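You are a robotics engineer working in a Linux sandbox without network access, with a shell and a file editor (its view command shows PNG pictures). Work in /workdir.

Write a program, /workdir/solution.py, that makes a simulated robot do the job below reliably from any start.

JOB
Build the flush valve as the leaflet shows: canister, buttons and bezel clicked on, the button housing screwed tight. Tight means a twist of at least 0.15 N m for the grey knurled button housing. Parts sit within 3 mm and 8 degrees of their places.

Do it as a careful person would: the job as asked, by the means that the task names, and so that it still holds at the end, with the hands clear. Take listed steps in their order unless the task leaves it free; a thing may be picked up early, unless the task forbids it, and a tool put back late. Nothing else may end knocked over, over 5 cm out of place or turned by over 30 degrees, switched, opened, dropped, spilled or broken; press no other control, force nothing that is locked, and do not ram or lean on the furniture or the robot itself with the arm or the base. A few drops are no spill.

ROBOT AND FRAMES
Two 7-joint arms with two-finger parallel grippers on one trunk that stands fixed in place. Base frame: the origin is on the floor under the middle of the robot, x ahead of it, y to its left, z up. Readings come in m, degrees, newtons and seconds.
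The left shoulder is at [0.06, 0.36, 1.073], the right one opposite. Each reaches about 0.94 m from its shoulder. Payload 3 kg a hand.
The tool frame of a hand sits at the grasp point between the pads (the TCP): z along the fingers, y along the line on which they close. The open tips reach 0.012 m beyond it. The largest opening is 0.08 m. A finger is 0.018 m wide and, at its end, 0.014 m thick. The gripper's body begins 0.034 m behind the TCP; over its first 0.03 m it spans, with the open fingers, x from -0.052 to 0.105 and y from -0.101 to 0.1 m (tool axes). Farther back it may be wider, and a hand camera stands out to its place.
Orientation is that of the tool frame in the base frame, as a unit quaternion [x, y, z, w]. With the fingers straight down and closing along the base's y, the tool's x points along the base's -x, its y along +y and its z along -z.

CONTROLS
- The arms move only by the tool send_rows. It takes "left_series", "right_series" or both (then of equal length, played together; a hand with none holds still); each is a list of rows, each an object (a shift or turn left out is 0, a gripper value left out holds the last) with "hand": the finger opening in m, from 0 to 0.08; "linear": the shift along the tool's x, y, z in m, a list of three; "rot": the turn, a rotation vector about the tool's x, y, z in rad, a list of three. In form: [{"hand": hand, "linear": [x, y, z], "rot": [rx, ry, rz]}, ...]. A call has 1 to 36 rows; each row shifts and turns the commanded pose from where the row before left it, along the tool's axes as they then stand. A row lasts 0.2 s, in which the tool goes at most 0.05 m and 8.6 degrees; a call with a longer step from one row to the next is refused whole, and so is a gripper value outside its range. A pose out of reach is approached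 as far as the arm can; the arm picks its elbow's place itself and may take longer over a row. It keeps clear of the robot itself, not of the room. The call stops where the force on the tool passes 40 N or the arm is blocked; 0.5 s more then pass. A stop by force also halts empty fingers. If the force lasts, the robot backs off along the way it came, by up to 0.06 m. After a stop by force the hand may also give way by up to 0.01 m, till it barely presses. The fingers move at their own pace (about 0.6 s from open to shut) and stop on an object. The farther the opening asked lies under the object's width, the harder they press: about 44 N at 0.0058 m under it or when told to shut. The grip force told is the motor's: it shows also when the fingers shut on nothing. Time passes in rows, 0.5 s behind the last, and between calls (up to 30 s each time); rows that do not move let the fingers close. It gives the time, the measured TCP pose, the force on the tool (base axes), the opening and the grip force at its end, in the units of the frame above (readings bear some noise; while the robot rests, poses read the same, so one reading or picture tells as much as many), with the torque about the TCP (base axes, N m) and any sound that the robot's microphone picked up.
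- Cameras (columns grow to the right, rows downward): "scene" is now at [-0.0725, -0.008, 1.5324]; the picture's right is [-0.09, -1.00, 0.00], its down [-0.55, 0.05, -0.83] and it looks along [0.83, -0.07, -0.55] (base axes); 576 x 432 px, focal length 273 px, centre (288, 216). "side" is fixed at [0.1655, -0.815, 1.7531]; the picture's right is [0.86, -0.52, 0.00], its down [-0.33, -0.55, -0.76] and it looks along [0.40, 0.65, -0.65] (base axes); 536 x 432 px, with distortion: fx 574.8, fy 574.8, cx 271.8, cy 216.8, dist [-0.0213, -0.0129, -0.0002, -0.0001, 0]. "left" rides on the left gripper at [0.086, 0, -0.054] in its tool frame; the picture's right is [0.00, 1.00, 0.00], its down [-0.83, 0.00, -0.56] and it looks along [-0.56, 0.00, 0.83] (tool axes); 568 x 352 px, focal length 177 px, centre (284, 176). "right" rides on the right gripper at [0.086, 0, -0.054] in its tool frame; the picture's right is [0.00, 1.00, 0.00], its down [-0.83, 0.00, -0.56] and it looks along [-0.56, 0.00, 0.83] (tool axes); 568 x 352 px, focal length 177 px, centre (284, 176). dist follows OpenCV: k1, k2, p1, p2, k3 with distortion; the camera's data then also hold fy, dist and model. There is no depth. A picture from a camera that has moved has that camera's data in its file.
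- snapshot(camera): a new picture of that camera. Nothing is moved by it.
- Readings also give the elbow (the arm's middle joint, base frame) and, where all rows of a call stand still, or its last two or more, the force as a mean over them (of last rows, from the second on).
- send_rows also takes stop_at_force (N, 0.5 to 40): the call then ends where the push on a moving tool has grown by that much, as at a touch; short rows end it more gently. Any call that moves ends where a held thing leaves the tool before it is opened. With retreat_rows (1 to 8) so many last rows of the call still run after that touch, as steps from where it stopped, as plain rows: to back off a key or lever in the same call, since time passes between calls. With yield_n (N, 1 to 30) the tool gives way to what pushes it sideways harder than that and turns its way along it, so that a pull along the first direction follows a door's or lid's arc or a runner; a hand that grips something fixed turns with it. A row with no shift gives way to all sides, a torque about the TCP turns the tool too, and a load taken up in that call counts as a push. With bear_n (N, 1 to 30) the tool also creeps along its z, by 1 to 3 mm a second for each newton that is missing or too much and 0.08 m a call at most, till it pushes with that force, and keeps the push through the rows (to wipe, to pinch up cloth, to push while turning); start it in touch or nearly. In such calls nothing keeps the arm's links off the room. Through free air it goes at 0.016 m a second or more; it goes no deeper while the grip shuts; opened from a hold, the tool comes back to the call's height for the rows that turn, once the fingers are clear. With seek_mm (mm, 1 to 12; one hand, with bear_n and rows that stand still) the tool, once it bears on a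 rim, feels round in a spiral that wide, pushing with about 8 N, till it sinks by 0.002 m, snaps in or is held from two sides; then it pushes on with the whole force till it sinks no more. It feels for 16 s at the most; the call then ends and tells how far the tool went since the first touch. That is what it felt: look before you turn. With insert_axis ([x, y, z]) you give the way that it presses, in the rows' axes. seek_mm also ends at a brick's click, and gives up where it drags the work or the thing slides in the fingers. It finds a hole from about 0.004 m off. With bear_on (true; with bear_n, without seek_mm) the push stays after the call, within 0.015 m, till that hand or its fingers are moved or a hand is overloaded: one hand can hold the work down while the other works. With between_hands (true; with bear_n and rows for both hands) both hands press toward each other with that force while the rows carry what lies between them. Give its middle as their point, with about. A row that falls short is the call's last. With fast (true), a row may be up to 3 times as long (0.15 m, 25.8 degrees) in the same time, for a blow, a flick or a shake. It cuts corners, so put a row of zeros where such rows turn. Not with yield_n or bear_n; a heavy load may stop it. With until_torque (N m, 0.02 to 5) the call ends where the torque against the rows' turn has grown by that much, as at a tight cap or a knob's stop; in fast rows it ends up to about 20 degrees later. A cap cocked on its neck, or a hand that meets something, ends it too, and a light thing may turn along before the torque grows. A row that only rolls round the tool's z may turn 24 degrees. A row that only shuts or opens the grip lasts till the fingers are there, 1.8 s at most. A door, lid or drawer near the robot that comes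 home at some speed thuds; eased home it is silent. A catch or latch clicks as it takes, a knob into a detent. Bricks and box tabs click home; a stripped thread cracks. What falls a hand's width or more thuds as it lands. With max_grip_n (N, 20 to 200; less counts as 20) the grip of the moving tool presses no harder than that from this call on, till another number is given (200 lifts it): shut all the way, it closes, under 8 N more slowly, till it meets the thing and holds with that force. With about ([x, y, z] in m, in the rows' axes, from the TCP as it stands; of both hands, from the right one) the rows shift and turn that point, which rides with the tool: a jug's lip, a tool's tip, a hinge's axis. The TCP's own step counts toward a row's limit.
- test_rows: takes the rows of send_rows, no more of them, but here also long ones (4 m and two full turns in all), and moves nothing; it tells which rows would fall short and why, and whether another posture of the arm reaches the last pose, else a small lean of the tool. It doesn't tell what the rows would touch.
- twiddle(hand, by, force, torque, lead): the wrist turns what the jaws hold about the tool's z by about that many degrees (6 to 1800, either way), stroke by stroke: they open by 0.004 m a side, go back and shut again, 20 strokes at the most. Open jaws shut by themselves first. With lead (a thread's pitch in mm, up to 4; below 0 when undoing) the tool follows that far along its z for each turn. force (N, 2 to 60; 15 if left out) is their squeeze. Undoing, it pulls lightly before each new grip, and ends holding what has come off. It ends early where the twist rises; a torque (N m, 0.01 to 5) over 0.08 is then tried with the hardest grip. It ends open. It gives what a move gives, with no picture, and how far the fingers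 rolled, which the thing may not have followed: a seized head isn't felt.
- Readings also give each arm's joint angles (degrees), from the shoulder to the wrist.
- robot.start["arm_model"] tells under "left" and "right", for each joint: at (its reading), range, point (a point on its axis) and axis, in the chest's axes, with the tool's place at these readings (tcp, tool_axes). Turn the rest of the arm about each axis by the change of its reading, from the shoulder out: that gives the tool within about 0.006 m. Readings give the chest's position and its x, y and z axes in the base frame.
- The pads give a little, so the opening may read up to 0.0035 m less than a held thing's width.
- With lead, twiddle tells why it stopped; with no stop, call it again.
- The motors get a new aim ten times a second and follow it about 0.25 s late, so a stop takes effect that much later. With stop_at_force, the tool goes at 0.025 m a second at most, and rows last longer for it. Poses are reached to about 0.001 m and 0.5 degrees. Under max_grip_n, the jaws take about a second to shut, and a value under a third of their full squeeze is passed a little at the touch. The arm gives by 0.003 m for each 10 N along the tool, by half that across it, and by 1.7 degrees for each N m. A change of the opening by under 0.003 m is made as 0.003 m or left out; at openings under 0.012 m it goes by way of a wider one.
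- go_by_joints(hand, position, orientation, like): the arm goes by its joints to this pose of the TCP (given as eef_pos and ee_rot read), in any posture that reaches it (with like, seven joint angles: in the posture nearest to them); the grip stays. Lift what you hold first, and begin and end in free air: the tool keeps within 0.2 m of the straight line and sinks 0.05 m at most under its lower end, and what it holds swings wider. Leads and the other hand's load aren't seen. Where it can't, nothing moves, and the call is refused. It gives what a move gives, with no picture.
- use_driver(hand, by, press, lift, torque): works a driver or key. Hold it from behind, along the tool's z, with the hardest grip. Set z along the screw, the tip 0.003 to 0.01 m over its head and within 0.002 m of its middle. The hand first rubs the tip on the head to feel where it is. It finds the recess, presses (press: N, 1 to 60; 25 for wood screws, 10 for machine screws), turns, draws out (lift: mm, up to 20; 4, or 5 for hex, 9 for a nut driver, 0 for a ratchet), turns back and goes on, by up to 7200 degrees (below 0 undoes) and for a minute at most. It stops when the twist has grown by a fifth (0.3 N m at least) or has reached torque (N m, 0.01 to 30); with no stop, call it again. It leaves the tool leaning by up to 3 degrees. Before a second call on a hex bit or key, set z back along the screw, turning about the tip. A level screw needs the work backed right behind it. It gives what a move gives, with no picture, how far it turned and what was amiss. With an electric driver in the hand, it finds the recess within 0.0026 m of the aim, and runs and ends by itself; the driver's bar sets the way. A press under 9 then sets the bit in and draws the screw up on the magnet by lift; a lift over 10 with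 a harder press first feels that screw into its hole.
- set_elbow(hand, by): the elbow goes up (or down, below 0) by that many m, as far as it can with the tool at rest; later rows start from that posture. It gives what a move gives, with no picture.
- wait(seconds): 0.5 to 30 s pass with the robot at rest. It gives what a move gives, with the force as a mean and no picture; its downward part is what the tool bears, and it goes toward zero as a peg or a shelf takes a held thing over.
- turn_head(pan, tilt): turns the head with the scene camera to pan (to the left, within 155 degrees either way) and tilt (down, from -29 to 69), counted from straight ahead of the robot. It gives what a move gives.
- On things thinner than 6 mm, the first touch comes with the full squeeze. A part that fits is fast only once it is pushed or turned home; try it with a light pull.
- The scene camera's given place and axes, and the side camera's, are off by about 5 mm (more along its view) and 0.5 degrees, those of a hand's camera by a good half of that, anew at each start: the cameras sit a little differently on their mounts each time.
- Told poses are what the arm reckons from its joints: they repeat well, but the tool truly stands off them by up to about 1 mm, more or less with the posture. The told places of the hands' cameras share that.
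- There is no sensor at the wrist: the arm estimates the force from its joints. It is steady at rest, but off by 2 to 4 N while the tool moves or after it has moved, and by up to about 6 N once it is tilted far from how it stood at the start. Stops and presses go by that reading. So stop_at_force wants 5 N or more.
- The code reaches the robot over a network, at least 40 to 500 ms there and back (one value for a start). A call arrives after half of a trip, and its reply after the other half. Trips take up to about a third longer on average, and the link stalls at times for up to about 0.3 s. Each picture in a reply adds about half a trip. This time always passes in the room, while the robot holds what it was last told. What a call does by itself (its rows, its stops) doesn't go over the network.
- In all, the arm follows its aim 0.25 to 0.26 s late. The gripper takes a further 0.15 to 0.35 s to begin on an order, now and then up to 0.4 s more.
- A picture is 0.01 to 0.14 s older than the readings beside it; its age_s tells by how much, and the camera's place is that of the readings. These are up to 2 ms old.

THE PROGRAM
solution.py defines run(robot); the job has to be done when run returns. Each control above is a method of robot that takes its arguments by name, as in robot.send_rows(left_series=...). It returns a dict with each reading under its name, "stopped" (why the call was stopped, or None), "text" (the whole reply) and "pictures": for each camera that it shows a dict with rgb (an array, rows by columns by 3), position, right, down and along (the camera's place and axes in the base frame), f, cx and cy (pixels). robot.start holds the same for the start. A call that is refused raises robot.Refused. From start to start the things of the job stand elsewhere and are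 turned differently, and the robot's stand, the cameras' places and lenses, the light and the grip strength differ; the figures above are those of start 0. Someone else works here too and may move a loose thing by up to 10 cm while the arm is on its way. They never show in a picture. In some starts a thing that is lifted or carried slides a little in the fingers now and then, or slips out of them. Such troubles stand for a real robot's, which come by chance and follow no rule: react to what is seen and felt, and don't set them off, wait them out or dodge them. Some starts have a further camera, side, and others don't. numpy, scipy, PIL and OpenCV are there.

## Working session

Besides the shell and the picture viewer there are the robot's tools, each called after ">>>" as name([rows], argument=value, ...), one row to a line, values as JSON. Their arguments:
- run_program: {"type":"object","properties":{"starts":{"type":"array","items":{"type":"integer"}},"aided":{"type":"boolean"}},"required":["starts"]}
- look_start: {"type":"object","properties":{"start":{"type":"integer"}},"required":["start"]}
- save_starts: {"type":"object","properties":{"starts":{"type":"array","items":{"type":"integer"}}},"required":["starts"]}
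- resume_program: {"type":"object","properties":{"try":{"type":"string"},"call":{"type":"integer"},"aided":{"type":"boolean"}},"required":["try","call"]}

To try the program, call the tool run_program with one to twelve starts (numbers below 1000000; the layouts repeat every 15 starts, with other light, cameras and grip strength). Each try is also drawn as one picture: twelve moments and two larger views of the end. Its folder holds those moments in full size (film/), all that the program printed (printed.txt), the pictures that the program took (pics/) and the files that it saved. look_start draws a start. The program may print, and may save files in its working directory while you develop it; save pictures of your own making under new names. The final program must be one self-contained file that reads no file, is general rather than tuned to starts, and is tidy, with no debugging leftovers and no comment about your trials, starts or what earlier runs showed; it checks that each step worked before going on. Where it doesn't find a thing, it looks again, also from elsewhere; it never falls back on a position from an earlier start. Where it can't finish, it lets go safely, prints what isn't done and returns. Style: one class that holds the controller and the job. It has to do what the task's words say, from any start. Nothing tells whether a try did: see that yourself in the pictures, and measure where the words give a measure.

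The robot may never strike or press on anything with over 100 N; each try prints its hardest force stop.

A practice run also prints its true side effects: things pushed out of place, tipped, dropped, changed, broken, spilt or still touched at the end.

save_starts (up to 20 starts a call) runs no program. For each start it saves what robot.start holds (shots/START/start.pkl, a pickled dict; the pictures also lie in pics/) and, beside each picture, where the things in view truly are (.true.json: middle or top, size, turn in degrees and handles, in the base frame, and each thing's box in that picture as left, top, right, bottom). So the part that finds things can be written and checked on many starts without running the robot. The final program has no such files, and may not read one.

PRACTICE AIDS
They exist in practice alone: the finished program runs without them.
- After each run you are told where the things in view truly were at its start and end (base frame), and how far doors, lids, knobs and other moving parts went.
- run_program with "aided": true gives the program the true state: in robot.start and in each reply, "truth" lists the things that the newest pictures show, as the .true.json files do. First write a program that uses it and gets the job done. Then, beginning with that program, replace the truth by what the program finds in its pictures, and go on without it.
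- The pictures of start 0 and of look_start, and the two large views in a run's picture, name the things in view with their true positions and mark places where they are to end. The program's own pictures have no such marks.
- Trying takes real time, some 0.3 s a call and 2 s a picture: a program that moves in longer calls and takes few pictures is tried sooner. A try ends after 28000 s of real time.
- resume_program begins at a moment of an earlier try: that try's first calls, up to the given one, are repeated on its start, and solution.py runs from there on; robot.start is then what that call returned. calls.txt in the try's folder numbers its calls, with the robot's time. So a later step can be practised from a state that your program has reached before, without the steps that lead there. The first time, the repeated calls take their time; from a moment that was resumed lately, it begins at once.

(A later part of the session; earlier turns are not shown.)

```bash
cd /workdir && cat src/b_search.py
```

```text
    # ------------------------------------------------------------------ finding

    def edge_field(self, view, plane):
        """The picture's edges laid on a level map, as doubled angles, and the weight of each cell."""
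        corner = apply(invert(self.camera(view)), plane[0, 0])
        lens = np.array([[view.f, 0, view.centre[0]], [0, view.f, view.centre[1]], [0, 0, 1]])
        warp = lens @ np.c_[self.camera(view)[:2, :3].T * CELL, corner]
        flat, strength, depth = (
            cv2.warpPerspective(layer, warp, plane.shape[1::-1], flags=cv2.INTER_LINEAR | cv2.WARP_INVERSE_MAP)
            for layer in (view.image, view.strength, view.depth))
        gx, gy = (cv2.Sobel(flat, -1, *order) for order in ((1, 0), (0, 1)))
        cosine, sine = (cv2.transform(layer, np.ones((1, 3))) for layer in (gx * gx - gy * gy, 2 * gx * gy))
        weight = self.nearness(view, plane) * cv2.erode(np.float32(depth > 1), None)
        strength *= weight / (np.hypot(cosine, sine) + 1e-6)
        return cosine * strength, sine * strength, weight

    def nearness(self, view, points):
        """A weight that falls off with the distance from the camera."""
        rays = np.float32(points - self.camera(view)[:3, 3])
        return np.clip((0.45 - np.sqrt(np.einsum('...i,...i', rays, rays))) / 0.2, 0, 1)

    def colours_at(self, views, points):
        """The log colours that the views show at rows of points, and their weights."""
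        logs = np.log([10 + cv2.remap(view.image, np.float32(self.project(view, points)), None, cv2.INTER_LINEAR)
                       for view in views])
        weights = np.array([self.nearness(view, points) * self.in_picture(view, points) for view in views])
        return logs @ np.float32([[1, 0, 1 / 3], [-1, -1, 1 / 3], [0, 1, 1 / 3]]), weights

    def circle_peaks(self, name, foot, views, ground):
        """The poses on the ground, raised by foot, at which the views show something like a part's top rims."""
        rims = np.array([c for c, shape in zip(CYLINDERS[name], SHAPES[name]) if 't' in shape[-1]])
        shares = np.sqrt(np.abs(rims[:, 2])) / np.sqrt(np.abs(rims[:, 2])).sum()
        yaws = np.arange(0, STEPS[name].symmetry or 1, 10)
        scores, seen = np.zeros((len(yaws), *ground.shape[:2]), np.float32), 0.5
        for view in views:
            fields, supports = {top: self.edge_field(view, ground + UP * (foot + top)) for top in set(rims[:, 4])}, []
            for (x, y, r, _, top), share in zip(rims, shares):
                support, weight = ring_support(fields[top], abs(r))
                supports.append(support * float(share))
                seen = seen + weight * share
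            for score, yaw in zip(scores, yaws):
                steps = -np.round(rims[:, :2] @ yawed(yaw)[:2, :2].T / CELL).astype(int)
                score += cv2.dilate(sum(np.roll(s, tuple(by), (1, 0)) for s, by in zip(supports, steps)), None)
        return [(score, pose(ground[i, j] + UP * foot, yawed(yaws[k])))
                for score, k, i, j in peaks_of(scores / seen, 100)]

    def line_peaks(self, name, foot, views, ground):
        """The poses on the ground, raised by foot, at which the views show something like a lying part."""
        axis = middle_of(name, lying_pose(name, UP * foot, 0))
        cosine, sine, weight = sum(np.array(self.edge_field(view, ground + axis)) for view in views)
        headings = np.arange(0, 360, 6)
        scores = np.array([cv2.filter2D(np.float32((cosine * np.cos(a) + sine * np.sin(a)) / (weight + 0.5)), -1,
                                        side_view(name, heading))
                           for heading, a in zip(headings, np.radians(2 * headings))])
        return [(score, lying_pose(name, ground[i, j] + UP * foot, headings[k]))
                for score, k, i, j in peaks_of(scores, 100)]

    def likeness(self, name, poses, views, middle):
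        """For each pose, how well the colours that the views show there suit the part, from 0 to 1."""
        colours, weights = self.colours_at(views, table_cells(middle, 0.25, 0.25)[::5, ::5])
        table = np.median(colours[weights > 0.2], axis=0)
        colours, weights = self.colours_at(views, np.array([apply(T, core_points(name)) for T in poses]))
        alike = np.exp(-(((colours - table - COLOURS[name]) / [0.45, 0.45, 1.0]) ** 2).sum(-1))
        return np.sqrt((alike * weights).sum((0, 2)) / (weights.sum((0, 2)) + 1))

    def search(self, name, views, middle, size, foot, lying=False):
        """Candidates (score, pose), the best first, for a part within size of a place and at that height."""
        peaks = (self.line_peaks if lying else self.circle_peaks)(name, foot, views, table_cells(middle, size, size))
        peaks = [(score, T) for score, T in peaks if self.leaflet_gap(middle_of(name, T)[None]) > 0]
        alike = self.likeness(name, [T for _, T in peaks], views, middle) if peaks else []
        return sorted(((score * share, T) for (score, T), share in zip(peaks, alike)), key=lambda peak: -peak[0])

    @staticmethod
    def assign(candidates):
        """The best poses for the parts at which none overlaps another."""
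        options = [(0.0, {})]
        for name, peaks in candidates.items():
            best = sorted((peak for peak in peaks if peak[0] > 0.15), key=lambda peak: -peak[0])[:8]
            options += [(total + score, {**chosen, name: T}) for total, chosen in options for score, T in best
                        if apart(name, T, chosen)]
            options = sorted(options, key=lambda option: -option[0])[:60]
        return options[0][1]

    def find_leaflet(self, views):
        """The middle of the leaflet's lower front edge, with x pointing behind it."""
        ground = table_cells((0.98, 0), 0.2, 0.5)
        cosine, sine, weight = sum(np.array(self.edge_field(view, ground)) for view in views)
        x, y = np.meshgrid(np.arange(-0.12, 0.121, CELL), np.arange(-0.22, 0.221, CELL))
        options = []
        for yaw in np.radians(np.arange(-30, 31, 1.5)):
            across, along = x * np.cos(yaw) + y * np.sin(yaw), y * np.cos(yaw) - x * np.sin(yaw)
            line = np.float32(np.exp(-(across / 0.004) ** 2) * (np.abs(along) < 0.21))
            field = (cosine * np.cos(2 * yaw) + sine * np.sin(2 * yaw)) / (weight + 0.3)
            support = cv2.filter2D(field, -1, line / line.sum(), borderType=cv2.BORDER_CONSTANT)
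            options.append((support.max(), pose(ground.reshape(-1, 3)[support.argmax()], turn(UP * yaw))))
        self.log('leaflet', max(o[0] for o in options))
        return max(options, key=lambda option: option[0])[1]

    def find_board(self):
        """The board's pose, from the parts that stand on it."""
        names = [name for name in ON_BOARD if name in self.world and self.world[name][2, 3] > TABLE + 0.004]
        if len(names) > 1:
            along, middle = np.polyfit([ON_BOARD[name][0] * MM for name in names],
                                       [self.world[name][:2, 3] for name in names], 1)
            self.world['board'] = pose([*middle, TABLE], turn(UP * np.arctan2(along[1], along[0])))

    def survey_views(self, hand, rise):
        """Pictures of this hand's half of the table, the wrist going round on two spots."""
        views = []
        for x, y, z, rolls in ((0.62, 0.28, 0.205, [0]), (0.67, 0.18, 0.18, [-180, -90, 0, 90]),
                               (0.76, 0.1, 0.19, [10]), (0.79, 0.27, 0.2, [90, 0, -90, -180])):
            p = np.array([x - rise, y * SENSE[hand], TABLE + z + rise])
            for roll in rolls:
                self.travel(hand, pose(p, hand_axes(bearing(hand, p) + SENSE[hand] * roll)), 0.08, rest=2)
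                views.append(self.snap(hand))
        self.park(hand)
        return views

    def survey(self, rise):
        """Looks over the whole table for the parts and trues up the cameras on them."""
        for hand in HANDS:
            self.park(hand)
        views = {hand: self.survey_views(hand, rise) for hand in HANDS}
        for windows in ((8, 8, 6, 6, 4, 4, 3, 2), (4, 3, 3, 2, 2, 1.5, 1.5)):
            candidates = {name: [peak for hand in HANDS for peak in self.search(
                name, views[hand], HALF[hand], 0.29, ON_BOARD.get(name, (0, 0))[1] * MM)] for name in STEPS}
            self.world = self.assign(candidates)
            self.report(candidates, self.world)
            for hand in HANDS:
                near = [name for name, T in self.world.items() if T[1, 3] * SENSE[hand] > -0.05]
                self.calibrate(hand, views[hand], near, windows)
        self.find_board()
        self.leaflet = self.find_leaflet(views['left'] + views['right'])

    def look_around(self, near):
        """Pictures from over a place, the wrist going round."""
        hand, other = sorted(HANDS, key=lambda hand: np.linalg.norm(near - SHOULDER[hand]))
        self.park(other)
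        p, views = np.array([np.clip(near[0] + 0.02, 0.55, 0.8), near[1], TABLE + 0.19]), []
        p[:2] += (SHOULDER[hand] - p)[:2] * max(1 - 0.74 / np.linalg.norm((SHOULDER[hand] - p)[:2]), 0)
        for roll in (0, 90, -90, -180):
            T = pose(p, hand_axes(bearing(hand, p) + SENSE[hand] * roll))
            while self.clearance(apply(T, self.bulk(hand, 0.08))) < 0.012 and T[2, 3] < TABLE + 0.24:
                T = shifted(T, UP * 0.01)
            self.travel(hand, T, 0.08, rest=2)
            views.append(self.snap(hand))
        return views

    def closest(self, views, place):
        """Of the views that show a place, the four nearest to it."""
        return sorted((view for view in views if self.in_picture(view, place[None])[0] and self.nearness(view, place) > 0.1),
                      key=lambda view: -self.nearness(view, place))[:4]

    def weigh(self, name, views, T):
        """Fits a part from a rough pose, and scores the outcome by its edges and its colour."""
        place, free = middle_of(name, T), askew(T)
        views = self.closest(views, place)
        if len(views) < 2:
            return Lead(0.0, place, {name: T})
        found, share = self.fit({name: T}, views, (6, 6, 0.3 + 3 * free, 8 * free, 8 * free, 12), (9, 6, 4, 3, 2, 1.5))
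        T = found[name] if free else pose([*found[name][:2, 3], T[2, 3]], yawed(yaw_of(found[name])))
        possible = lowest(name, T) > TABLE - 0.003 and (apart(name, T, self.world) or self.near_goal(name, T))
        return Lead(possible * share * self.likeness(name, [T], views, place)[0], middle_of(name, T), {name: T})

    def locate(self, name, views, middle, size):
        """The best lead that the views give to a part that stands, lies, leans or has fallen onto the valve."""
        def best(foot, lying):
            peaks = self.search(name, views, middle, size, foot * MM, lying)
            return [T for _, T in peaks if apart(name, T, self.world)][:3]

        if name in self.built:
            return self.locate_valve(views, middle, size)
        poses = [T for foot in {0, ON_BOARD.get(name, (0, 0))[1]} for T in best(foot, False)]
        if height_of(name) > 0.015:
            for T in best(0, True):
                poses += [T, lying_pose(name, middle_of(name, T) * [1, 1, 0] + UP * TABLE, heading_along(T) + 180)]
        if name == list(STEPS)[len(self.built)]:
            poses += [shifted(self.goal(name), UP * z) for z in np.linspace(0, min(STEPS[name].entry, 12), 3) * MM]
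        leads = [self.weigh(name, views, T) for T in poses] + [Lead(0.0, middle, {name: pose(middle)})]
        for trial in range(200):
            leads.sort(key=lambda lead: -lead.score)
            if leads[0].score > SURE:
                break
            k = trial % min(len(leads), 6 - trial // 40)
            lead = self.weigh(name, views, jolted(name, leads[k].poses[name], self.dice))
            while lead.score > leads[k].score:
                leads[k], lead = lead, self.weigh(name, views, lead.poses[name])
        self.log('   leads', trial, *['%.2f %s;' % (l.score, ps(l.poses[name])) for l in leads[:3]])
        return max(leads, key=lambda lead: lead.score)

    def locate_valve(self, views, middle, size):
        """The best lead that the views give to the valve, shifted or turned as a whole."""
        seat, leads = self.world['seat'], []
        places = [pose(seat[:3, 3], yawed(by) @ seat[:3, :3]) for by in range(-36, 13, 12)]
        for _, T in self.search('seat', views, middle, size, 0)[:4]:
            places += [T, pose(T[:3, 3], seat[:3, :3])]
        for T in places:
            found, share = self.fit({name: T @ invert(seat) @ self.world[name] for name in self.built},
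                                    self.closest(views, T[:3, 3] + UP * 0.03), (5, 5, 0, 0, 0, 8), (8, 5, 3, 2, 1.5, 1.5))
            leads.append(Lead(share, found['seat'][:3, 3], found))
        return max(leads, key=lambda lead: lead.score)

    def review(self, name, near):
        """Looks round a place for a part, and for its neighbours that have gone too. Returns the lead to the part."""
        views = self.look_around(near)
        gone = {other: T for other, T in self.world.items() if other in STEPS and other not in self.built
                and np.linalg.norm((T[:3, 3] - near)[:2]) < 0.14 and self.weigh(other, views, T).score < 0.35}
        for other in gone:
            del self.world[other]
        for other, T in gone.items():
            lead = self.locate(other, views, T[:3, 3], 0.12)
            self.log('note neighbour', other, '%.2f' % lead.score, lead.place * 1000)
            self.world.update(lead.poses if lead.score > LIKELY else {other: T})
        if set(gone) & set(ON_BOARD):
            self.find_board()
        return self.locate(name, views, near, 0.17)

    def find_again(self, name, near):
        """Looks for a part round about where it was last, and then wherever a look over the table points to."""
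        for hand in (None, *sorted(HANDS, key=lambda hand: np.linalg.norm(near - SHOULDER[hand]))):
            if hand:
                self.park(HANDS[hand == 'left'])
                near = self.locate(name, self.survey_views(hand, 0.04), HALF[hand], 0.29).place
            for _ in range(2):
                lead = self.review(name, near)
                if lead.score > LIKELY - 0.025 * self.attempt:
                    return self.world.update(lead.poses)
                near, before = lead.place, near
                if np.linalg.norm((near - before)[:2]) < 0.04:
                    break
        raise Trouble(f'the {name} is not to be found')
```

```bash
cd /workdir && sed -n 1,250p src/c_job.py
```

```text
    # ------------------------------------------------------------------ planning

    def goal(self, name):
        """Where a part is to go, judging by the part that takes it."""
        step = STEPS[name]
        mate = self.world[step.mate]
        yaw = yaw_of(mate)
        if step.mate == 'canister':
            along = self.world['pipe'][:3, 3] + self.world['pipe'][:3, 2] * 0.11 - mate[:3, 3]
            yaw = np.degrees(np.arctan2(along[1], along[0])) + THREAD_TURN * (name == 'housing')
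        return pose(mate[:3, 3], yawed(yaw)) @ pose(np.array(step.place) * MM)

    def near_goal(self, name, T):
        """Whether a part stands in its place or on the way down to it."""
        return STEPS[name].mate in self.built and np.linalg.norm((T - self.goal(name))[:2, 3]) < 0.003 and not toppled(T)

    def on_valve(self, name):
        """The target of putting a part in its place: its poses, the way in, and how far it may be let fall."""
        step = STEPS[name]
        slack = 0 if step.click or name == 'housing' else max(step.entry - 8, 0) * MM
        poses = [self.goal(name) @ pose(np.zeros(3), yawed(by)) for by in range(0, 360, step.symmetry or 10)]
        return SimpleNamespace(poses=poses, entry=step.entry * MM, slack=slack, final=True)

    def on_table(self, name):
        """The targets of setting a part down on a free spot: standing, or else lying with its foot to the back."""
        room = {tuple(p): self.clearance(p[None], [name])
                for p in grid(np.arange(0.6, 0.77, 0.02), np.arange(-0.3, 0.31, 0.02), [TABLE])}
        spots = []
        for p in np.array(sorted(room, key=lambda p: 0.05 * (p[0] + abs(p[1])) - min(room[p], 0.08))):
            if room[tuple(p)] > radius_of(name) + 0.012 and all(np.linalg.norm(p - q) > 0.07 for q in spots):
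                spots.append(p)
        standing = [pose(p, yawed(by)) for p in spots[:4] for by in range(0, 360, 15)]
        lying = [lying_pose(name, p, by) for p in spots[:6] for by in range(150, 211, 15)]
        lying = [T for T in lying if self.clearance(apply(T, hull_points(name)), [name]) > 0.012]
        slack = 0.02 if height_of(name) < 2.5 * radius_of(name) else 0.003
        return [SimpleNamespace(poses=poses, entry=0.0, slack=slack, final=False) for poses in (standing, lying)]

    def rate(self, hand, T, points, skip, rise, slack=0.0):
        """How good a tool pose is (below 0: no good), and how far within slack it must be raised to be free."""
        roll, lean = wrist_roll(hand, T), 180 - tilt_of(T)
        if lean > 80 or abs(roll + 45) > 150 or (arm := posture(hand, T)).spare < 0.01:
            return -1.0, 0.0
        reach = min(arm.spare, spare_reach(hand, shifted(T, UP * rise))) - 0.01
        if reach < 0 or (arm.bend > 20 and (arm.twist > 95 or abs(roll + wrap(arm.roll - roll) + 45) > 150)):
            return -1.0, 0.0
        aside = np.degrees(np.arcsin(np.prod(np.sin(np.radians([arm.twist, arm.bend])))))
        points = np.vstack([apply(T, points), arm.wrist + grid([-0.05, 0.05], [-0.05, 0.05], [-0.07])])
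        raised = max(TABLE + 0.001 - points[:, 2].min(), 0)
        while raised <= slack and (gap := self.clearance(points + UP * raised, [skip]) - 0.002) < 0:
            raised += max(-gap, 0.001)
        if raised > slack:
            return -1.0, 0.0
        return (3 + min(gap / 0.02, 1) + min(reach / 0.03, 1) - abs(roll) / 900 * (1 + min(lean, 20) / 5)
                - (lean + aside) / 100 - raised / 0.05), raised

    def standing_grips(self, hand, name):
        """Widths and tool poses to take a part that stands, in groups that hold a round part alike."""
        step, T = STEPS[name], self.world[name]
        first, stride = (0, 180) if name == 'brace' else (bearing(hand, T[:3, 3]) - yaw_of(T), 10)
        for pitch in range(-50, 76, 5):
            tips = 0.012 * np.cos(np.radians(pitch)) + 0.009 * abs(np.sin(np.radians(pitch)))
            height = max(step.grip * MM, step.floor * MM + tips + 0.0025, TABLE - T[2, 3] + tips + 0.0015)
            yield step.width * MM, [T @ pose(UP * height, hand_axes(first + by, pitch)) for by in range(0, 360, stride)]

    def lying_grips(self, hand, name):
        """The same for a part that lies: across it or, if it is short, end to end or askew.

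        A part too thin for the middle of the pads is taken by their lower corner."""
        T, length = self.world[name], height_of(name)
        holds = [(2 * max(r for _, _, r, foot, top in CYLINDERS[name] if foot <= height <= top), height, 0)
                 for height in np.linspace(0.006, length - 0.004, 9 if length > 0.05 else 5)]
        if length < 0.05:
            girth = 2 * radius_of(name)
            holds += [(length, length / 2, 90)] + [(width + 0.3 * other, length / 2, across + skew) for skew in (-22, 22)
                                                   for width, other, across in ((girth, length, 0), (length, girth, 90))]
        for (width, height, across), pitch, flip in product(holds, range(-50, 31, 5), (0, 180)):
            group, shut, fingers = [], gripper_points(width + 0.005), gripper_points(width + PLAY)[:108]
            for side in (0, -10, 10, -20, 20) if width > 0.02 and not across else (0,):
                R = turn(T[:3, 2] * np.radians(side)) @ hand_axes(heading_along(T) + across + flip, pitch)
                corner = R @ [0.009 * np.sign(pitch), 0, 0.012]
                for part in (0, 0.2, 0.4, 0.6, 0.7, 0.8):
                    P = pose(apply(T, UP * height) - part * corner, R)
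                    tips = apply(P, fingers)
                    if (spare_reach(hand, P) > 0 and tips[:, 2].min() > TABLE + 0.0012
                            and not touches(name, apply(invert(T) @ P, shut), 0.002)
                            and self.clearance(tips, [name]) > 0.002):
                        group.append(P)
                        break
            yield width, group

    def best_place(self, hand, held, target):
        """The best way to bring a part that is held like this to the target, or None."""
        points, plans = gripper_points(held.width + PLAY), []
        for goal in (goal for goal in target.poses if toppled(goal) or abs(held.pose[1, 2]) < 0.15):
            place = goal @ invert(held.pose)
            score, drop = self.rate(hand, place, points, held.name, target.entry + 0.02, target.slack)
            if score > 0:
                plans.append(SimpleNamespace(score=score - abs(held.pose[1, 2] * held.pose[1, :2]).sum() * 3, hand=hand,
                                             width=held.width, goal=goal, place=place, drop=drop, final=target.final))
        return max(plans, key=lambda plan: plan.score, default=None)

    def plan(self, name, targets):
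        """The best hand and tool poses to take a part where it is and to bring it to the first target possible."""
        T, picks = self.world[name], []
        for hand in HANDS:
            for width, group in (self.lying_grips if toppled(T) else self.standing_grips)(hand, name):
                points = gripper_points(width + PLAY)
                rated = [(self.rate(hand, P, points, name, 0.05)[0], P) for P in group]
                rated = sorted(((score + self.dice.uniform(0, 0.2 * self.attempt), hand, width, P)
                                for score, P in rated if score > 0), key=lambda pick: -pick[0])
                picks += rated if STEPS[name].symmetry and not toppled(T) else rated[:1]
        for target in targets:
            best = None
            for score, hand, width, P in sorted(picks, key=lambda pick: -pick[0]):
                if best and score + 5 < best.score:
                    break
                plan = self.best_place(hand, SimpleNamespace(name=name, pose=invert(P) @ T, width=width), target)
                if plan and (not best or score + plan.score > best.score):
                    best, plan.pick, plan.score = plan, P, score + plan.score
            if best:
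                return best
        raise self.missing(name, f'no arm can take the {name} where it is')

    # ------------------------------------------------------------------ measuring

    def look(self, hand, hover, opening=None):
        """Pictures from both sides of the hover pose, where there is room, and then from that pose."""
        views = []
        first = np.sign(hover[:3, 1] @ (self.aimed(hand) - hover)[:3, 3]) or 1
        for side in (first, -first):
            for shift, rise in ((0.045, 0.01), (0.03, 0.01), (0.045, 0.04), (0.03, 0.04)):
                T = shifted(hover, hover[:3, 1] * side * shift + UP * rise)
                if spare_reach(hand, T) > 0.006 and self.clearance(apply(T, self.bulk(hand, opening))) > 0.008:
                    self.travel(hand, T, opening, rest=2)
                    views.append(self.snap(hand))
                    break
        self.travel(hand, hover, opening, rest=2)
        return views + [self.snap(hand)]

    def measure(self, guesses, views, spread, least):
        """Measures things that stand as one, from the best guess; their known height trues up the camera.

        Tells whether at least that share of their edges was found."""
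        guess, (found, share) = max(((guess, self.fit(guess, views, spread)) for guess in guesses), key=lambda g: g[1][1])
        if share >= least:
            name, hand = next(iter(found)), views[0].hand
            sink = UP * (middle_of(name, guess[name]) - middle_of(name, found[name]))[2]
            sink *= abs(sink[2]) < 0.0025
            self.world.update({name: shifted(T, sink) for name, T in found.items()})
            self.mount[hand] = shifted(self.mount[hand], sink @ views[0].tool[:3, :3])
        return share >= least

    def measure_loose(self, name, views):
        before = self.world[name]
        peaks = [] if askew(before) else self.search(name, views, before[:3, 3], 0.06, before[2, 3] - TABLE)[:2]
        others = [T for score, T in peaks
                  if score > 0.2 and apart(name, T, self.world) and np.linalg.norm((T - before)[:3, 3]) > 0.002]
        lean = 1.5 if askew(before) or name in ('pipe', 'green rod', 'blue rod') else 0
        if not self.measure([{name: T} for T in [before] + others], views, (3, 3, 1, lean, lean, 10),
                            max(0.48 - 0.04 * self.attempt, 0.36)):
            raise self.missing(name, f'the {name} is not where it was')

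    def measure_valve(self, mate, views):
        """Measures the valve as a whole, and then the part of it that matters now."""
        valve = {name: self.world[name] for name in self.built}
        if not self.measure([valve], views, (3, 3, 1, 0, 0, 4), 0.42):
            lead = self.locate_valve(views, valve['seat'][:3, 3], 0.13)
            if not self.measure([lead.poses], views, (3, 3, 1, 0, 0, 4), max(0.42 - 0.04 * self.attempt, 0.3)):
                raise self.missing('seat', 'the valve is not where it was')
        names = self.built[self.built.index(mate):] if mate == 'housing' else [mate]
        if names != self.built:
            self.world.update(self.fit({name: self.world[name] for name in names}, views, (1, 1, 0.5, 0, 0, 3),
                                       windows=(3, 2, 1.5, 1.5))[0])

    def measure_held(self, hand, views):
        """Measures how the part sits in the fingers, where it may have slid down or swung round."""
        held = self.held[hand]
        found, share = self.fit({held.name: held.pose}, views, (0.6, 1, 0.5, 0.5, 0.7, 0.7), in_hand=True)
        if share < 0.62:
            down = -views[-1].tool[2, :3]
            for slide, swing in product((0, 0.004, 0.008), np.radians((0, -7, 7, -14, 14))):
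                guess = pose(down * slide, turn([0, swing, 0])) @ held.pose
                other, more = self.fit({held.name: guess}, views, (2, 1, 2, 1, 4, 1), in_hand=True)
                if more > share + 0.06:
                    found, share = other, more
        if share < 0.3:
            raise Trouble(f'the {held.name} does not sit in the fingers as it should')
        held.pose = found[held.name]

    # ------------------------------------------------------------------ handling

    def settle(self, hand, goal, point):
        """Comes down on the goal, and again until a point that rides with the tool is well over its mark."""
        for attempt in range(4):
            self.go(hand, *[shifted(goal, UP * 0.005)][:attempt], goal, step=0.005, rest=2)
            miss = apply(self.tool(hand), point) - apply(goal, point)
            self.log('   settle', miss * 1000)
            if np.linalg.norm(miss[:2]) < (0.3 + 0.1 * attempt) * MM:
                break

    def grasp(self, hand, name, pick, width):
        """Looks at a part from close by and shuts the fingers on it."""
        before = self.world[name]
        grip = invert(before) @ pick
        hover = shifted(pick, UP * (apply(before, hull_points(name))[:, 2].max() + 0.028 - pick[2, 3]))
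        self.park(HANDS[hand == 'left'])
        views = self.look(hand, hover, width + PLAY)
        if name in self.built:
            self.measure_valve(name, views)
        else:
            self.measure_loose(name, views)
        if not STEPS[name].symmetry and not toppled(before):
            self.world[name] = self.world[name] @ pose(np.zeros(3), yawed(yaw_of(before) - yaw_of(self.world[name])))
        if difference(self.world[name] @ grip, pick) > 0.025:
            raise Trouble(f'the {name} has been moved')
        pick = self.world[name] @ grip
        self.go(hand, shifted(pick, UP * (hover[2, 3] - pick[2, 3] - 0.008)), rest=0)
        if self.move(hand, shifted(pick, UP * 0.004), step=0.005, rest=0, stop_at_force=12):
            raise self.missing(name, f'the fingers met something on their way down to the {name}')
        self.settle(hand, pick, np.zeros(3))
        self.set_fingers(hand, 0)
        self.log('grip', self.opening(hand) * 1000, self.reading[hand + '_grasp_force'], self.reading[hand + '_contact_force'])
        if not -(0.014 if toppled(before) else 0.004) < self.opening(hand) - width < 0.002 or self.opening(hand) < 0.006:
            raise self.missing(name, f'the fingers did not shut on the {name}')
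        inside = invert(self.tool(hand)) @ self.world.pop(name)
        inside[1, 3] = -inside[1, :3] @ grip[:3, 3]
        self.held[hand] = SimpleNamespace(name=name, pose=inside, width=self.opening(hand) + 0.001)

    def release(self, hand):
        """Opens the fingers and draws them up clear of everything under them."""
        held, self.held[hand] = self.held[hand], None
        self.world[held.name] = self.tool(hand) @ held.pose
        self.set_fingers(hand, held.width + PLAY)
        rise = 0.02
        while rise < 0.15 and self.clearance(apply(shifted(self.aimed(hand), UP * rise), self.bulk(hand, 0))) < 0.012:
            rise += 0.005
        self.go(hand, shifted(self.aimed(hand), UP * rise), step=0.015, rest=2)

    def set_down(self, plan):
        """Lowers the held part onto the table and lets go of it."""
        hand, name = plan.hand, self.held[plan.hand].name
        place = plan.goal @ invert(self.held[hand].pose)
        self.travel(hand, shifted(place, UP * (plan.drop + 0.006)))
        self.move(hand, shifted(place, UP * (plan.drop or -0.003)), step=0.002, stop_at_force=7)
        self.release(hand)
        self.world[name] = plan.goal

    def carrying_pose(self, plan, goal, rise):
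        """The tool pose that has the held part upright, this far over the goal."""
```

```bash
cd /workdir && sed -n 250,483p src/c_job.py; cat src/dev.py src/x4.py
```

```text
        """The tool pose that has the held part upright, this far over the goal."""
        held = self.held[plan.hand]
        yaw, symmetry = yaw_of(plan.place @ held.pose), STEPS[held.name].symmetry
        if symmetry:
            yaw += wrap(yaw_of(goal) - yaw, symmetry)
        return pose(goal[:3, 3] + UP * rise, yawed(yaw)) @ invert(held.pose)

    def level(self, hand, goal):
        """How far the held part's foot is over the goal."""
        return (self.tool(hand) @ self.held[hand].pose)[2, 3] - goal[2, 3]

    def insert(self, name, plan):
        """Threads the held part on, as far as its place or as the fingers can follow it."""
        hand, step, clicks = plan.hand, STEPS[name], self.clicks
        over = step.entry * MM + 0.012
        for _ in range(3):
            hover = self.carrying_pose(plan, self.goal(name), over)
            views = self.look(hand, hover)
            self.measure_valve(step.mate, views)
            self.measure_held(hand, views)
            goal, level = self.goal(name), step.entry * MM
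            if difference(hover, self.carrying_pose(plan, goal, over)) > 0.012:
                plan = self.best_place(hand, self.held[hand], self.on_valve(name))
                self.log('note replanned', bool(plan))
                if not plan:
                    break
                continue
            for nudge in NUDGES:
                line = shifted(goal, nudge)
                self.settle(hand, self.carrying_pose(plan, line, level + 0.0025), self.held[hand].pose[:3, 3])
                end = plan.drop or -0.003
                stopped = self.move(hand, self.carrying_pose(plan, line, max(level - 0.007, end)),
                                    step=step.push / 6000, stop_at_force=step.push)
                self.log('entry', bool(stopped), *self.state_of(hand, goal))
                if not stopped and level - 0.007 > end:
                    self.move(hand, self.carrying_pose(plan, line, end), step=0.003, stop_at_force=step.push)
                    self.log('down', '', *self.state_of(hand, goal))
                level = self.level(hand, goal)
                if level < plan.drop + 0.003 or (step.click and self.clicks > clicks):
                    return
            self.go(hand, self.carrying_pose(plan, goal, over), step=0.01)
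        raise Trouble(f'the {name} does not go on')

    def click(self, hand, force, clicks):
        """Presses the held part down, harder each time, until that many clicks have been heard.

        The way slants inward by as much as the arm bends outward."""
        for force in np.linspace(force, min(force + 14, 35), 3):
            if self.clicks < clicks:
                inward = yawed(bearing(hand, self.aimed(hand)[:3, 3])) @ [-0.1, 0, -1]
                self.move(hand, shifted(self.aimed(hand), inward * 0.025), step=0.002, stop_at_force=force)
                self.log('click', force, self.reading[hand + '_contact_force'])
        if self.clicks < clicks:
            raise Trouble(f'the {self.held[hand].name} did not click')

    def twist(self, hand, degrees, press, **options):
        """Turns the held housing clockwise while pressing on it, giving way to what pushes the tool sideways."""
        T, count = self.tool(hand), int(np.ceil(degrees / 8))
        bend = yawed(bearing(hand, T[:3, 3]))[:, 0] * (press - self.push(hand)) * 0.055 * MM
        give = np.array(self.reading[hand + '_contact_force']) * [0.08, 0.08, 0] * MM
        rows = [{'rot': [0, 0, float(np.radians(degrees / count))]} for _ in range(count)] + [{}] * 3
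        rows[0]['linear'] = ((give - bend) @ T[:3, :3]).tolist()
        self.call('send_rows', **{hand + '_series': rows}, bear_n=press, **options)
        self.aim[hand] = shifted(self.read_pose(hand), -UP * self.push(hand) * 0.55 * MM)
        self.turned += heading_of(hand, T) - heading_of(hand, self.tool(hand))
        self.log('twist %.0f' % degrees, (self.tool(hand) - T)[:3, 3] * 1000, 'roll %.0f turned %.0f' % (wrist_roll(hand, self.tool(hand)), self.turned),
                 self.reading[hand + '_contact_force'], self.reading[hand + '_moment'])
        return self.reading[hand + '_moment'][2]

    def unload(self, hand):
        for _ in range(3):
            if self.push(hand) > 4:
                T = self.tool(hand)
                self.aim[hand] = shifted(self.read_pose(hand), -UP * self.push(hand) * 0.55 * MM)
                self.move(hand, T, rest=2)

    def take_top(self, name, roll):
        """Takes the valve's top part from straight above, with the last joint at about that roll. Returns the hand."""
        step = STEPS[name]
        p = apply(self.world[name], UP * max(step.grip, step.floor + 14.5) * MM)
        hand = min(HANDS, key=lambda hand: max(np.linalg.norm((p - SHOULDER[hand])[:2]), 0.77))
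        self.grasp(hand, name, pose(p, hand_axes(bearing(hand, p) + SENSE[hand] * roll[hand])), step.width * MM)
        return hand

    # ------------------------------------------------------------------ the job

    def draw_seat_near(self):
        """Shifts the seat a little if one of the arms would have to stretch over it."""
        def stretch(T, which=max):
            return which(np.linalg.norm((T[:3, 3] - SHOULDER[hand])[:2]) for hand in HANDS)

        def room(T):
            others = np.array([W[:2, 3] for name, W in self.world.items() if name not in self.built])
            return min(np.linalg.norm(others - apply(T, [x, 0, 0])[:2], axis=1).min() for x in (0, 0.058))

        seat = self.world['seat']
        if self.home is not None and stretch(seat, min) < 0.78:
            return
        limit = max(0.04, stretch(seat, min) - 0.765)
        places = [shifted(seat, by * limit) for by in grid(np.arange(-8, 1), np.arange(-8, 9), [0]) / 8
                  if np.linalg.norm(by) <= 1]
        places = [T for T in places if room(T) >= min(room(seat), 0.078) and self.clearance(
            apply(T, hull_points('seat')) * [1, 1, 0] + UP * TABLE, self.built) > 0.015]
        best = min(places + [seat], key=lambda T: max(stretch(T), 0.755) + 0.1 * np.linalg.norm(T - seat))
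        if stretch(seat) > 0.775 and stretch(seat) - stretch(best) > 0.01:
            plan = self.plan('seat', [SimpleNamespace(poses=[best], entry=0.0, slack=0.0, final=False)])
            self.log('===== seat', plan.hand, (best - seat)[:3, 3] * 1000)
            self.grasp(plan.hand, 'seat', plan.pick, plan.width)
            self.go(plan.hand, shifted(self.aimed(plan.hand), UP * 0.005), step=0.003)
            self.set_down(plan)
            self.world.update({name: self.goal(name) for name in self.built[1:]})
        self.home = best

    def in_place(self, name):
        return not toppled(self.world[name]) and np.linalg.norm((self.world[name] - self.goal(name))[:3, 3]) < 0.003

    def check(self, hand, name, drop):
        """Makes sure by eye that a part has come down to its place from where it was let go."""
        goal = self.goal(name)
        for rise in (0, 0.02):
            views = self.look(hand, shifted(self.aimed(hand), UP * rise)) if rise else [self.snap(hand)]
            found, share = max((self.fit({name: shifted(goal, UP * z)}, views, (1, 1, 1.5, 2, 2, 3))
                                for z in np.arange(0, drop + 0.001, 0.007)), key=lambda outcome: outcome[1])
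            self.world.update(found)
            self.tr(name)
            if share > 0.42 and self.in_place(name) and self.likeness(name, [found[name]], views, goal[:3, 3])[0] > 0.25:
                return
        raise self.missing(name, f'the {name} has not ended in its place')

    def put_on(self, name):
        """Brings a part to its place or, where that cannot be, to a better spot. Tells whether it is in place."""
        step, clicks = STEPS[name], self.clicks
        loose = not step.click and name != 'housing'
        if len(self.built) < 3:
            self.draw_seat_near()
        if not (loose and self.in_place(name)):
            direct = not (step.symmetry and toppled(self.world[name]))
            plan = self.plan(name, [self.on_valve(name)] * direct + self.on_table(name))
            hand = plan.hand
            self.log('=====', name, hand, 'pitch %.0f %.0f rolls %.0f %.0f drop %.0f' % (180 - tilt_of(plan.pick), 180 - tilt_of(plan.place), wrist_roll(hand, plan.pick), wrist_roll(hand, plan.place), plan.drop * 1000), '' if plan.final else 'to table')
            self.grasp(hand, name, plan.pick, plan.width)
            self.go(hand, shifted(self.aimed(hand), UP * 0.04), step=0.015)
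            self.mishap(hand, name)
            if not plan.final:
                self.set_down(plan)
                return False
            self.insert(name, plan)
            if step.click:
                self.click(hand, step.click, clicks + 1)
            if name == 'housing':
                self.built.append(name)
                return True
            self.release(hand)
            self.world[name] = self.goal(name)
            if loose:
                self.check(hand, name, plan.drop)
        self.world[name] = self.goal(name)
        self.built.append(name)
        return True

    def screw(self, name):
        """Runs the housing down its thread and twists it until the valve, pressed on the table, turns along."""
        hand = next((hand for hand in HANDS if self.held[hand]), None)
        yaw, twists = yaw_of(self.world['seat']), []
        while len(twists) < 4 or np.mean(twists[-4:]) < max(TIGHT, np.median(twists[:4]) + 0.15):
            if self.turned > THREAD_TURN + 400:
                raise Trouble('the housing does not get tight')
            room = 145 + SENSE[hand] * (wrist_roll(hand, self.tool(hand)) + 45) if hand else 0
            closing = self.turned > THREAD_TURN - 45
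            if room < (65 if closing and not twists else 10) or tilt_of(self.tool(hand)) < 178 or len(twists) > 17:
                if hand:
                    self.unload(hand)
                    self.release(hand)
                hand = self.take_top(name, {'left': 100, 'right': -190})
                self.tr('housing', 'canister', 'seat')
                if twists and wrap(yaw - yaw_of(self.world['seat'])) > 12:
                    break
                twists = twists[:4]
            elif not closing:
                self.twist(hand, min(room, 100, THREAD_TURN - 40 - self.turned), 8, until_torque=0.45)
            else:
                twists.append(self.twist(hand, 2.5 if self.turned > THREAD_TURN - 20 else 4, 28))
        self.log('turned', self.turned)
        self.unload(hand)
        self.release(hand)
        return True

    def press_home(self, name):
        """Presses on the valve's top part if a click has been heard to come undone."""
        clicks = sum(STEPS[part].click > 0 for part in self.built)
        if self.clicks < clicks:
            hand = self.take_top(name, {'left': 0, 'right': 0})
            self.click(hand, STEPS['canister'].click, clicks)
            self.unload(hand)
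            self.release(hand)
        return True

    def free_hands(self):
        """Lets go of whatever the hands hold, in its place or on the table, and draws them up."""
        for hand, held in self.held.items():
            if held and held.name in self.built:
                self.unload(hand)
                self.release(hand)
            elif held:
                plans = (self.best_place(hand, held, target) for target in self.on_table(held.name))
                plan = next(filter(None, plans), None)
                if not plan:
                    raise Trouble(f'there is no room to set the {held.name} down')
                self.set_down(plan)
            elif self.opening(hand) > 0.003 and self.reading[hand + '_grasp_force'] > 5:
                self.set_fingers(hand, self.opening(hand) + PLAY)
            if self.aimed(hand)[2, 3] < TABLE + 0.17:
                self.move(hand, shifted(self.aimed(hand), UP * (TABLE + 0.175 - self.aimed(hand)[2, 3])))

    def persist(self, action, name):
        """Does one step until it has worked; after any trouble, frees the hands and finds what is missing."""
        troubled = False
        for self.attempt in range(8):
            try:
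                if troubled:
                    self.free_hands()
                for part in [part for part in ('seat', name) if part in self.lost]:
                    self.find_again(part, self.lost[part])
                    self.tr(part)
                    self.log('note found', part, ps(self.world[part]))
                    self.lost.pop(part, None)
                if action(name):
                    return
            except Trouble as trouble:
                troubled = True
                print(f'{name}: {trouble}')
                self.log('note', trouble)
                self.checkpoint('trouble')
        raise Trouble(f'giving up on the {name}')

# ---------------------------------------------------------------- development harness
import pickle, time, zlib, base64, traceback
np.set_printoptions(precision=2, suppress=True, linewidth=170)
NAMES={'valve seat':'seat','red seal washer':'washer','black piston tube':'tube','yellow float':'float','steel weight ring':'ring','white overflow pipe':'pipe','orange pipe brace':'brace','blue push rod':'blue rod','green push rod':'green rod','blue valve canister':'canister','grey knurled button housing':'housing','large flush button':'large button','small flush button':'small button','chrome button bezel':'bezel','valve parts board':'board'}
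def true_poses(truth):
    out={}
    for t in truth or []:
        if t['name'] in NAMES:
            n=NAMES[t['name']]; R=yawed(t['yaw']); p=np.array([*t['centre'][:2],t['foot_top_z'][0]])
            if n=='seat': p-=R@[0.015,0,0]
            if t.get('tilt',0)>20: p=np.array(t['centre']); R=R@turn([0,np.radians(t['tilt']),0])
            out[n]=pose(p,R)
    return out
def ps(T): return '%s yaw %.1f tilt %.1f'%(np.round(T[:3,3]*1000,1),heading_along(T) if toppled(T) else yaw_of(T),tilt_of(T))
class Dev(ValveBuilder):
    def __init__(s,robot):
        s.topple={}; s.ncall=0; s.trace=[]; s.tiles=[]; s.truth={}; s.views=[]
        super().__init__(robot); s.truth.update(true_poses(robot.start.get('truth')))
    def log(s,*a):
        with open('log.txt','a') as f: print('[%d %.0fs]'%(s.ncall,s.reading['clock']),*a,file=f)
    def state_of(self, hand, goal):
        T = self.tool(hand) @ self.held[hand].pose
        return (T[:3, 3] - goal[:3, 3]) * 1000, '%.2f' % tilt_of(T), self.reading[hand + '_contact_force'], self.opening(hand) * 1000
    def mishap(s,hand,name):
        """practice only: has the fingers open during the next carry"""
        if name in s.topple: s.drop_at=s.topple.pop(name)
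    def call(s,control,**kw):
        key=next((k for k in kw if k.endswith('_series')),None)
        if key and getattr(s,'drop_at',None) is not None:
            hand=key[:-7]; rows=kw[key]; k=int(s.drop_at*len(rows)); s.drop_at=None; held=s.held[hand]
            rows=[dict(r) for r in rows[:k+4]]; rows[max(k-1,0)]['hand']=min(held.width+.02,.08); s.held[hand]=None
            super().call(control,**{key:rows}); s.aim[hand]=s.read_pose(hand); s.world[held.name]=s.tool(hand)@held.pose
            raise s.missing(held.name,'the %s was let fall'%held.name)
        return super().call(control,**kw)
    def note(s,control,kw,rep):
        s.ncall+=1
        new=true_poses(rep.get('truth')); busy=[h.name for h in s.held.values() if h]+s.built
        for n,T in new.items():
            if n in s.truth and n not in busy and np.linalg.norm((T-s.truth[n])[:3,3])>.004: s.log('note moved',n,(T-s.truth[n])[:3,3]*1000,'yaw %.0f'%wrap(yaw_of(T)-yaw_of(s.truth[n])))
        s.truth.update(new)
        s.trace.append((s.ncall,control,{k:(v if 'series' not in k else len(v)) for k,v in kw.items()},rep['text'],rep.get('truth')))
        known=('stops so far','left_mean force','right_mean force','stopped','text','clock','truth','pictures','taken','chest position','chest axes','head pan, tilt')
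        extra={k:v for k,v in rep.items() if k not in known and not any(k.endswith(e) for e in('_eef_pos','_ee_rot','_contact_force','_moment','_gripper_width','_grasp_force','_joint angles','_elbow',"z of"))}
        extra={k:v for k,v in extra.items() if not k.startswith('stopped')}
        if extra or rep['stopped']: s.log('  >>',(rep['stopped'] or '')[:70],extra or '')
    def snap(s,hand):
        v=super().snap(hand); v.n=s.ncall
        s.views.append(dict(n=v.n,hand=hand,tool=v.tool,f=v.f,opening=s.opening(hand),centre=v.centre,mount=s.mount[hand].copy(),world=dict(s.world),held=None if not s.held[hand] else (s.held[hand].name,s.held[hand].pose.copy()),truth=dict(s.truth)))
        return v
    def fit(s,things,views,spread,*a,**kw):
        out=super().fit(things,views,spread,*a,**kw)
        s.trace.append((s.ncall,'fit',dict(things=things,views=[v.n for v in views],spread=spread,a=a,kw=kw,out=out,world=dict(s.world),mount=dict(s.mount),held={h:x and (x.name,x.pose.copy()) for h,x in s.held.items()}),'',None))
        n=list(things)[0]; A,B=things[n],out[0][n]
        s.log('    fit',list(things),'H' if kw.get('in_hand') else '',len(views),'d',(B-A)[:3,3]*1000,'r',np.degrees(Rotation.from_matrix(B[:3,:3]@A[:3,:3].T).as_rotvec()),'share %.2f'%out[1])
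        return out
    def state(s): return {k:getattr(s,k) for k in('aim','offset','mount','held','world','leaflet','built','truth','clicks','ncall','lost','home','turned','topple')}
    def checkpoint(s,tag):
        pickle.dump(s.state(),open('state_%d.pkl'%s.ncall,'wb')); s.log('== checkpoint',tag)
    def restore(s,blob):
        for k,v in pickle.loads(base64.b64decode(blob)).items(): setattr(s,k,v)
    def dump(s):
        pickle.dump(dict(trace=s.trace,views=s.views),open('trace.pkl','wb'))
    def report(s,C,found):
        out=[]
        for n in STEPS:
            c=sorted(C[n],key=lambda o:-o[0])
            if not c: continue
            if n not in found: out.append(n[:4]+' MISSING %.0f'%(100*c[0][0])); continue
            sc=[x for x,T in c if T is found[n]][0]; riv=[x for x,T in c if np.linalg.norm((T-found[n])[:2,3])>.012 and apart(n,T,found)]
            err=np.linalg.norm((found[n]-s.truth[n])[:3,3])*1000 if n in s.truth else -1
            out.append('%s %.0f/%.0f'%(n[:4],100*sc,100*(riv or [0])[0])+(' ERR%.0f'%err if err>6 else ''))
        s.log('found',*out)
    def tr(s,*names):
        s.log('truth',*['%s %s;'%(n,ps(s.truth[n])) for n in names if n in s.truth])
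TOPPLE=['tube','tube','canister','pipe','green rod','blue rod','small button','large button','float','bezel','housing']; NTOP=0
def run(robot):
    b=Dev(robot)
    try:
        if 'BLOB' in globals():
            b.restore(BLOB)
            if b.lost or any(b.held.values()): b.free_hands()
        else:
            rng=np.random.default_rng(int(robot.start['pictures']['scene']['rgb'].sum()))
            b.topple={str(n):rng.uniform(0,.7) for n in rng.permutation(TOPPLE)[:NTOP]}; b.log('topple',b.topple)
            b.survey(0); b.built=['seat']
            b.log('leaflet',ps(b.leaflet)); b.log('err',*['%s %.1f'%(n[:4],1000*np.linalg.norm((T-b.truth[n])[:3,3])) for n,T in b.world.items() if n in b.truth])
            b.checkpoint('survey')
        b.topple.update(globals().get('MORE',{}))
        for name in list(STEPS)[len(b.built):]:
            b.persist(b.put_on,name)
            if name=='housing': b.checkpoint('screw'); b.persist(b.screw,name)
            if name in('housing','bezel'): b.persist(b.press_home,name)
            b.checkpoint(name)
        for hand in HANDS: b.park(hand)
        print('done',b.reading['clock'],b.clicks)
    except Exception:
        b.log(traceback.format_exc()); print(traceback.format_exc()[-100:])
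    b.dump()
```

```bash
cd /workdir && cat sm.py; cat /tmp/t6.py; cat /tmp/t7.py; cat off.py; ls runs | tail -20; du -sh runs
```

```text
"""short summary of a run's log"""
import sys,re,glob
for d in sorted(glob.glob('runs/'+sys.argv[1]+'*')):
    print('##',d); out=''
    for l in open(d+'/log.txt'):
        l=l.rstrip(); m=re.match(r'\[(\d+) (\d+)s\] +(.*)',l)
        if not m:
            if 'Trouble:' in l or 'Error' in l: out+='\n !!'+l[-120:]
            continue
        n,t,r=m.groups()
        if r.startswith('====='): out+='\n%s/%ss %s'%(n,t,r[6:].replace('pitch ','p').replace('rolls ','').replace('drop ','d'))
        elif r.startswith('entry'): out+=' '+('X' if 'True' in r else 'o')
        elif r.startswith('down'): out+=' v%s'%re.search(r'([-\d.]+) *\]',r).group(1)
        elif r.startswith('click'): out+=' click%s'%r.split()[1]
        elif r.startswith('grip'): out+=' g%.1f'%float(r.split()[1])
        elif r.startswith('turned'): out+=' '+r[:12]
        elif r.startswith('candidate'): out=out[:-4]
        elif r.startswith('fit'): out+=' '+('h' if ' H ' in r else '')+r[-3:]
        elif r.startswith('note'): out+=' <'+r[5:].replace('; the commanded pose is now the measured one','')+'>'
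        elif 'heard' in r: out+=' '+re.search(r"'heard': '(.*?)'",r).group(1).upper()
    print(out[1:])
import pickle,re,sys
D=pickle.load(open('runs/'+sys.argv[1]+'/trace.pkl','rb'))
for n,c,kw,t,tr in D['trace']:
    if int(sys.argv[2])<=n<=int(sys.argv[3]) and c!='fit':
        h='left' if 'left_series' in kw else 'right'
        g=lambda k:(re.search(h+k+r': (.*)',t) or [0,''])[1]
        print(n,c,list(kw.values()),g('_eef_pos'),g('_contact_force'),g('_moment'),(re.search('heard: (.*)',t) or [0,''])[1],[ (x['name'].split()[0][:5]+x['name'].split()[-1][:3],x['centre'][2],x['yaw'],x['tilt']) for x in tr or [] if any(k in x['name'] for k in sys.argv[4:])])
import pickle,re,glob
for d in sorted(glob.glob('runs/01[679]*')+glob.glob('runs/02[02]*')):
    try: D=pickle.load(open(d+'/trace.pkl','rb'))
    except Exception: continue
    T=[x for x in D['trace'] if x[1]!='fit']; out=[]; pend=None
    def desc(x):
        n,c,kw,t,tr=x; h='left' if 'left_series' in kw else 'right'
        g=lambda k:(re.search(h+k+r': (.*)',t) or [0,''])[1]
        k='bear%g'%kw['bear_n'] if 'bear_n' in kw else 'stop%.0f'%kw['stop_at_force'] if 'stop_at_force' in kw else 'rows%s'%kw.get(h+'_series')
        return '%d %s F%s w%s'%(n,k,g('_contact_force').replace(' ',''),g('_gripper_width')[2:])
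    for x in T:
        hd=(re.search('heard: (.*)',x[3]) or [0,''])[1]
        for s in hd.split(', '):
            if s=='pop': pend=x; out.append('\n   POP '+desc(x))
            elif s=='snap' and pend is not None: out.append(' -> SNAP '+desc(x)); pend=None
    if out: print(d[5:],''.join(out))
"""offline helpers"""
import pickle,glob,re,sys,time,json,os
from PIL import Image
def source(extra=()):
    return ''.join(open(f).read() for f in sorted(glob.glob('/workdir/src/[a-c]_*.py')))+open('/workdir/src/dev.py').read()
exec(compile(source(),'all','exec'))
class Fake:
    def __init__(s): s.start=pickle.load(open('/workdir/shots/0/start.pkl','rb'))
def rundir(run): return run if os.path.isdir(run) else glob.glob(f'/workdir/runs/{run}')[0]
def _B(v):
    b=ValveBuilder(Fake()); b.mount[v.hand]=v.mount; return b
def load(run,sel=None):
    d=rundir(run); D=pickle.load(open(d+'/trace.pkl','rb'))
    files=sorted(f for f in glob.glob(d+'/pics/*.png') if not os.path.basename(f).startswith('000'))
    files.sort(key=lambda f:int(os.path.basename(f).split('_')[0]))
    files=[f for f in files if 'left' in f or 'right' in f][-len(D['views']):]
    V={}
    for v,f in zip(D['views'],files):
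        if sel is not None and not sel(len(V),v['n']): continue
        v=SimpleNamespace(**v); v.file=f; v.rgb=np.asarray(Image.open(f).convert('RGB')); v.image=cv2.GaussianBlur(v.rgb.astype(np.float32),(0,0),.6); v.strength=edge_strength(v.image); v.depth=_B(v).gripper_depth(v,v.opening); V[v.n]=v
    return V,D['trace']
def builder(v=None):
    b=ValveBuilder(Fake())
    if v is not None:
        b.mount[v.hand]=v.mount; b.world=dict(v.world); b.held[v.hand]=v.held and SimpleNamespace(name=v.held[0],pose=v.held[1])
    return b
def tile(b,v,things,S=320,label='',pad=24):
    uv=[b.project(v,apply(T,b.edges_of(v,n,dict(things))[0])) for n,T in things]
    allp=np.vstack([b.project(v,apply(T,hull_points(n))) for n,T in things]); allp=np.clip(allp,0,[568,352])
    mid=(allp.max(0)+allp.min(0))/2; z=S/((allp.max(0)-allp.min(0)).max()+pad)
    A=np.array([[z,0,S/2-z*mid[0]],[0,z,S/2-z*mid[1]]]); im=cv2.warpAffine(v.rgb,A,(S,S),flags=cv2.INTER_CUBIC)
    for k,U in enumerate(uv):
        for u in U: cv2.circle(im,tuple(np.round((u*z+A[:,2])*8).astype(int)),7,[(255,0,255),(0,255,255),(0,255,0)][k%3],-1,cv2.LINE_AA,3)
    cv2.putText(im,'%s %s'%(v.n,label),(2,12),0,.45,(0,255,0)); return im
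def sheet(tiles,out='/tmp/a.png',cols=5):
    tiles=list(tiles)
    while len(tiles)%cols: tiles.append(tiles[0]*0)
    Image.fromarray(np.vstack([np.hstack(tiles[i:i+cols]) for i in range(0,len(tiles),cols)])).save(out)
def mstr(M): return '%s %s'%((M[:3,3]-CAMERA_PLACE)*1000,np.degrees(Rotation.from_matrix(M[:3,:3]@CAMERA_AXES.T).as_rotvec()))
def fits(run,sel,cols=5,S=300,out='/tmp/a.png'):
    """tiles of the logged fits for which sel(call,kw) holds"""
    V,tr=load(run); tiles=[]
    for n,c,kw,_,_ in tr:
        if c=='fit' and sel(n,kw):
            for k in kw['views']:
                v=V[k]; b=builder(v); b.mount=kw['mount']; b.world=kw['world']; h=kw['held'][v.hand]; b.held[v.hand]=h and SimpleNamespace(name=h[0],pose=h[1])
                th=[(nm,v.tool@T if kw['kw'].get('in_hand') else T) for nm,T in kw['out'][0].items()]
                tiles.append(tile(b,v,th,S,label=list(kw['things'])[-1]+' %.2f'%kw['out'][1]))
    sheet(tiles,out,cols)
def crops(run,ns,box=(164,60,404,300),z=1.5,cols=4,out='/tmp/a.png'):
    V,tr=load(run); tiles=[]
    for n in ns:
        im=cv2.resize(V[n].rgb[box[1]:box[3],box[0]:box[2]],None,fx=z,fy=z,interpolation=cv2.INTER_CUBIC); cv2.putText(im,str(n),(2,12),0,.45,(0,255,0)); tiles.append(im)
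    sheet(tiles,out,cols)
019_start125
019_start126
019_start127
019_start128
019_start129
020_start132
020_start133
020_start134
020_start136
020_start139
020_start140
021_start1
022_start141
022_start142
022_start143
022_start144
022_start145
022_start146
022_start147
022_start148
1.4G	runs
```

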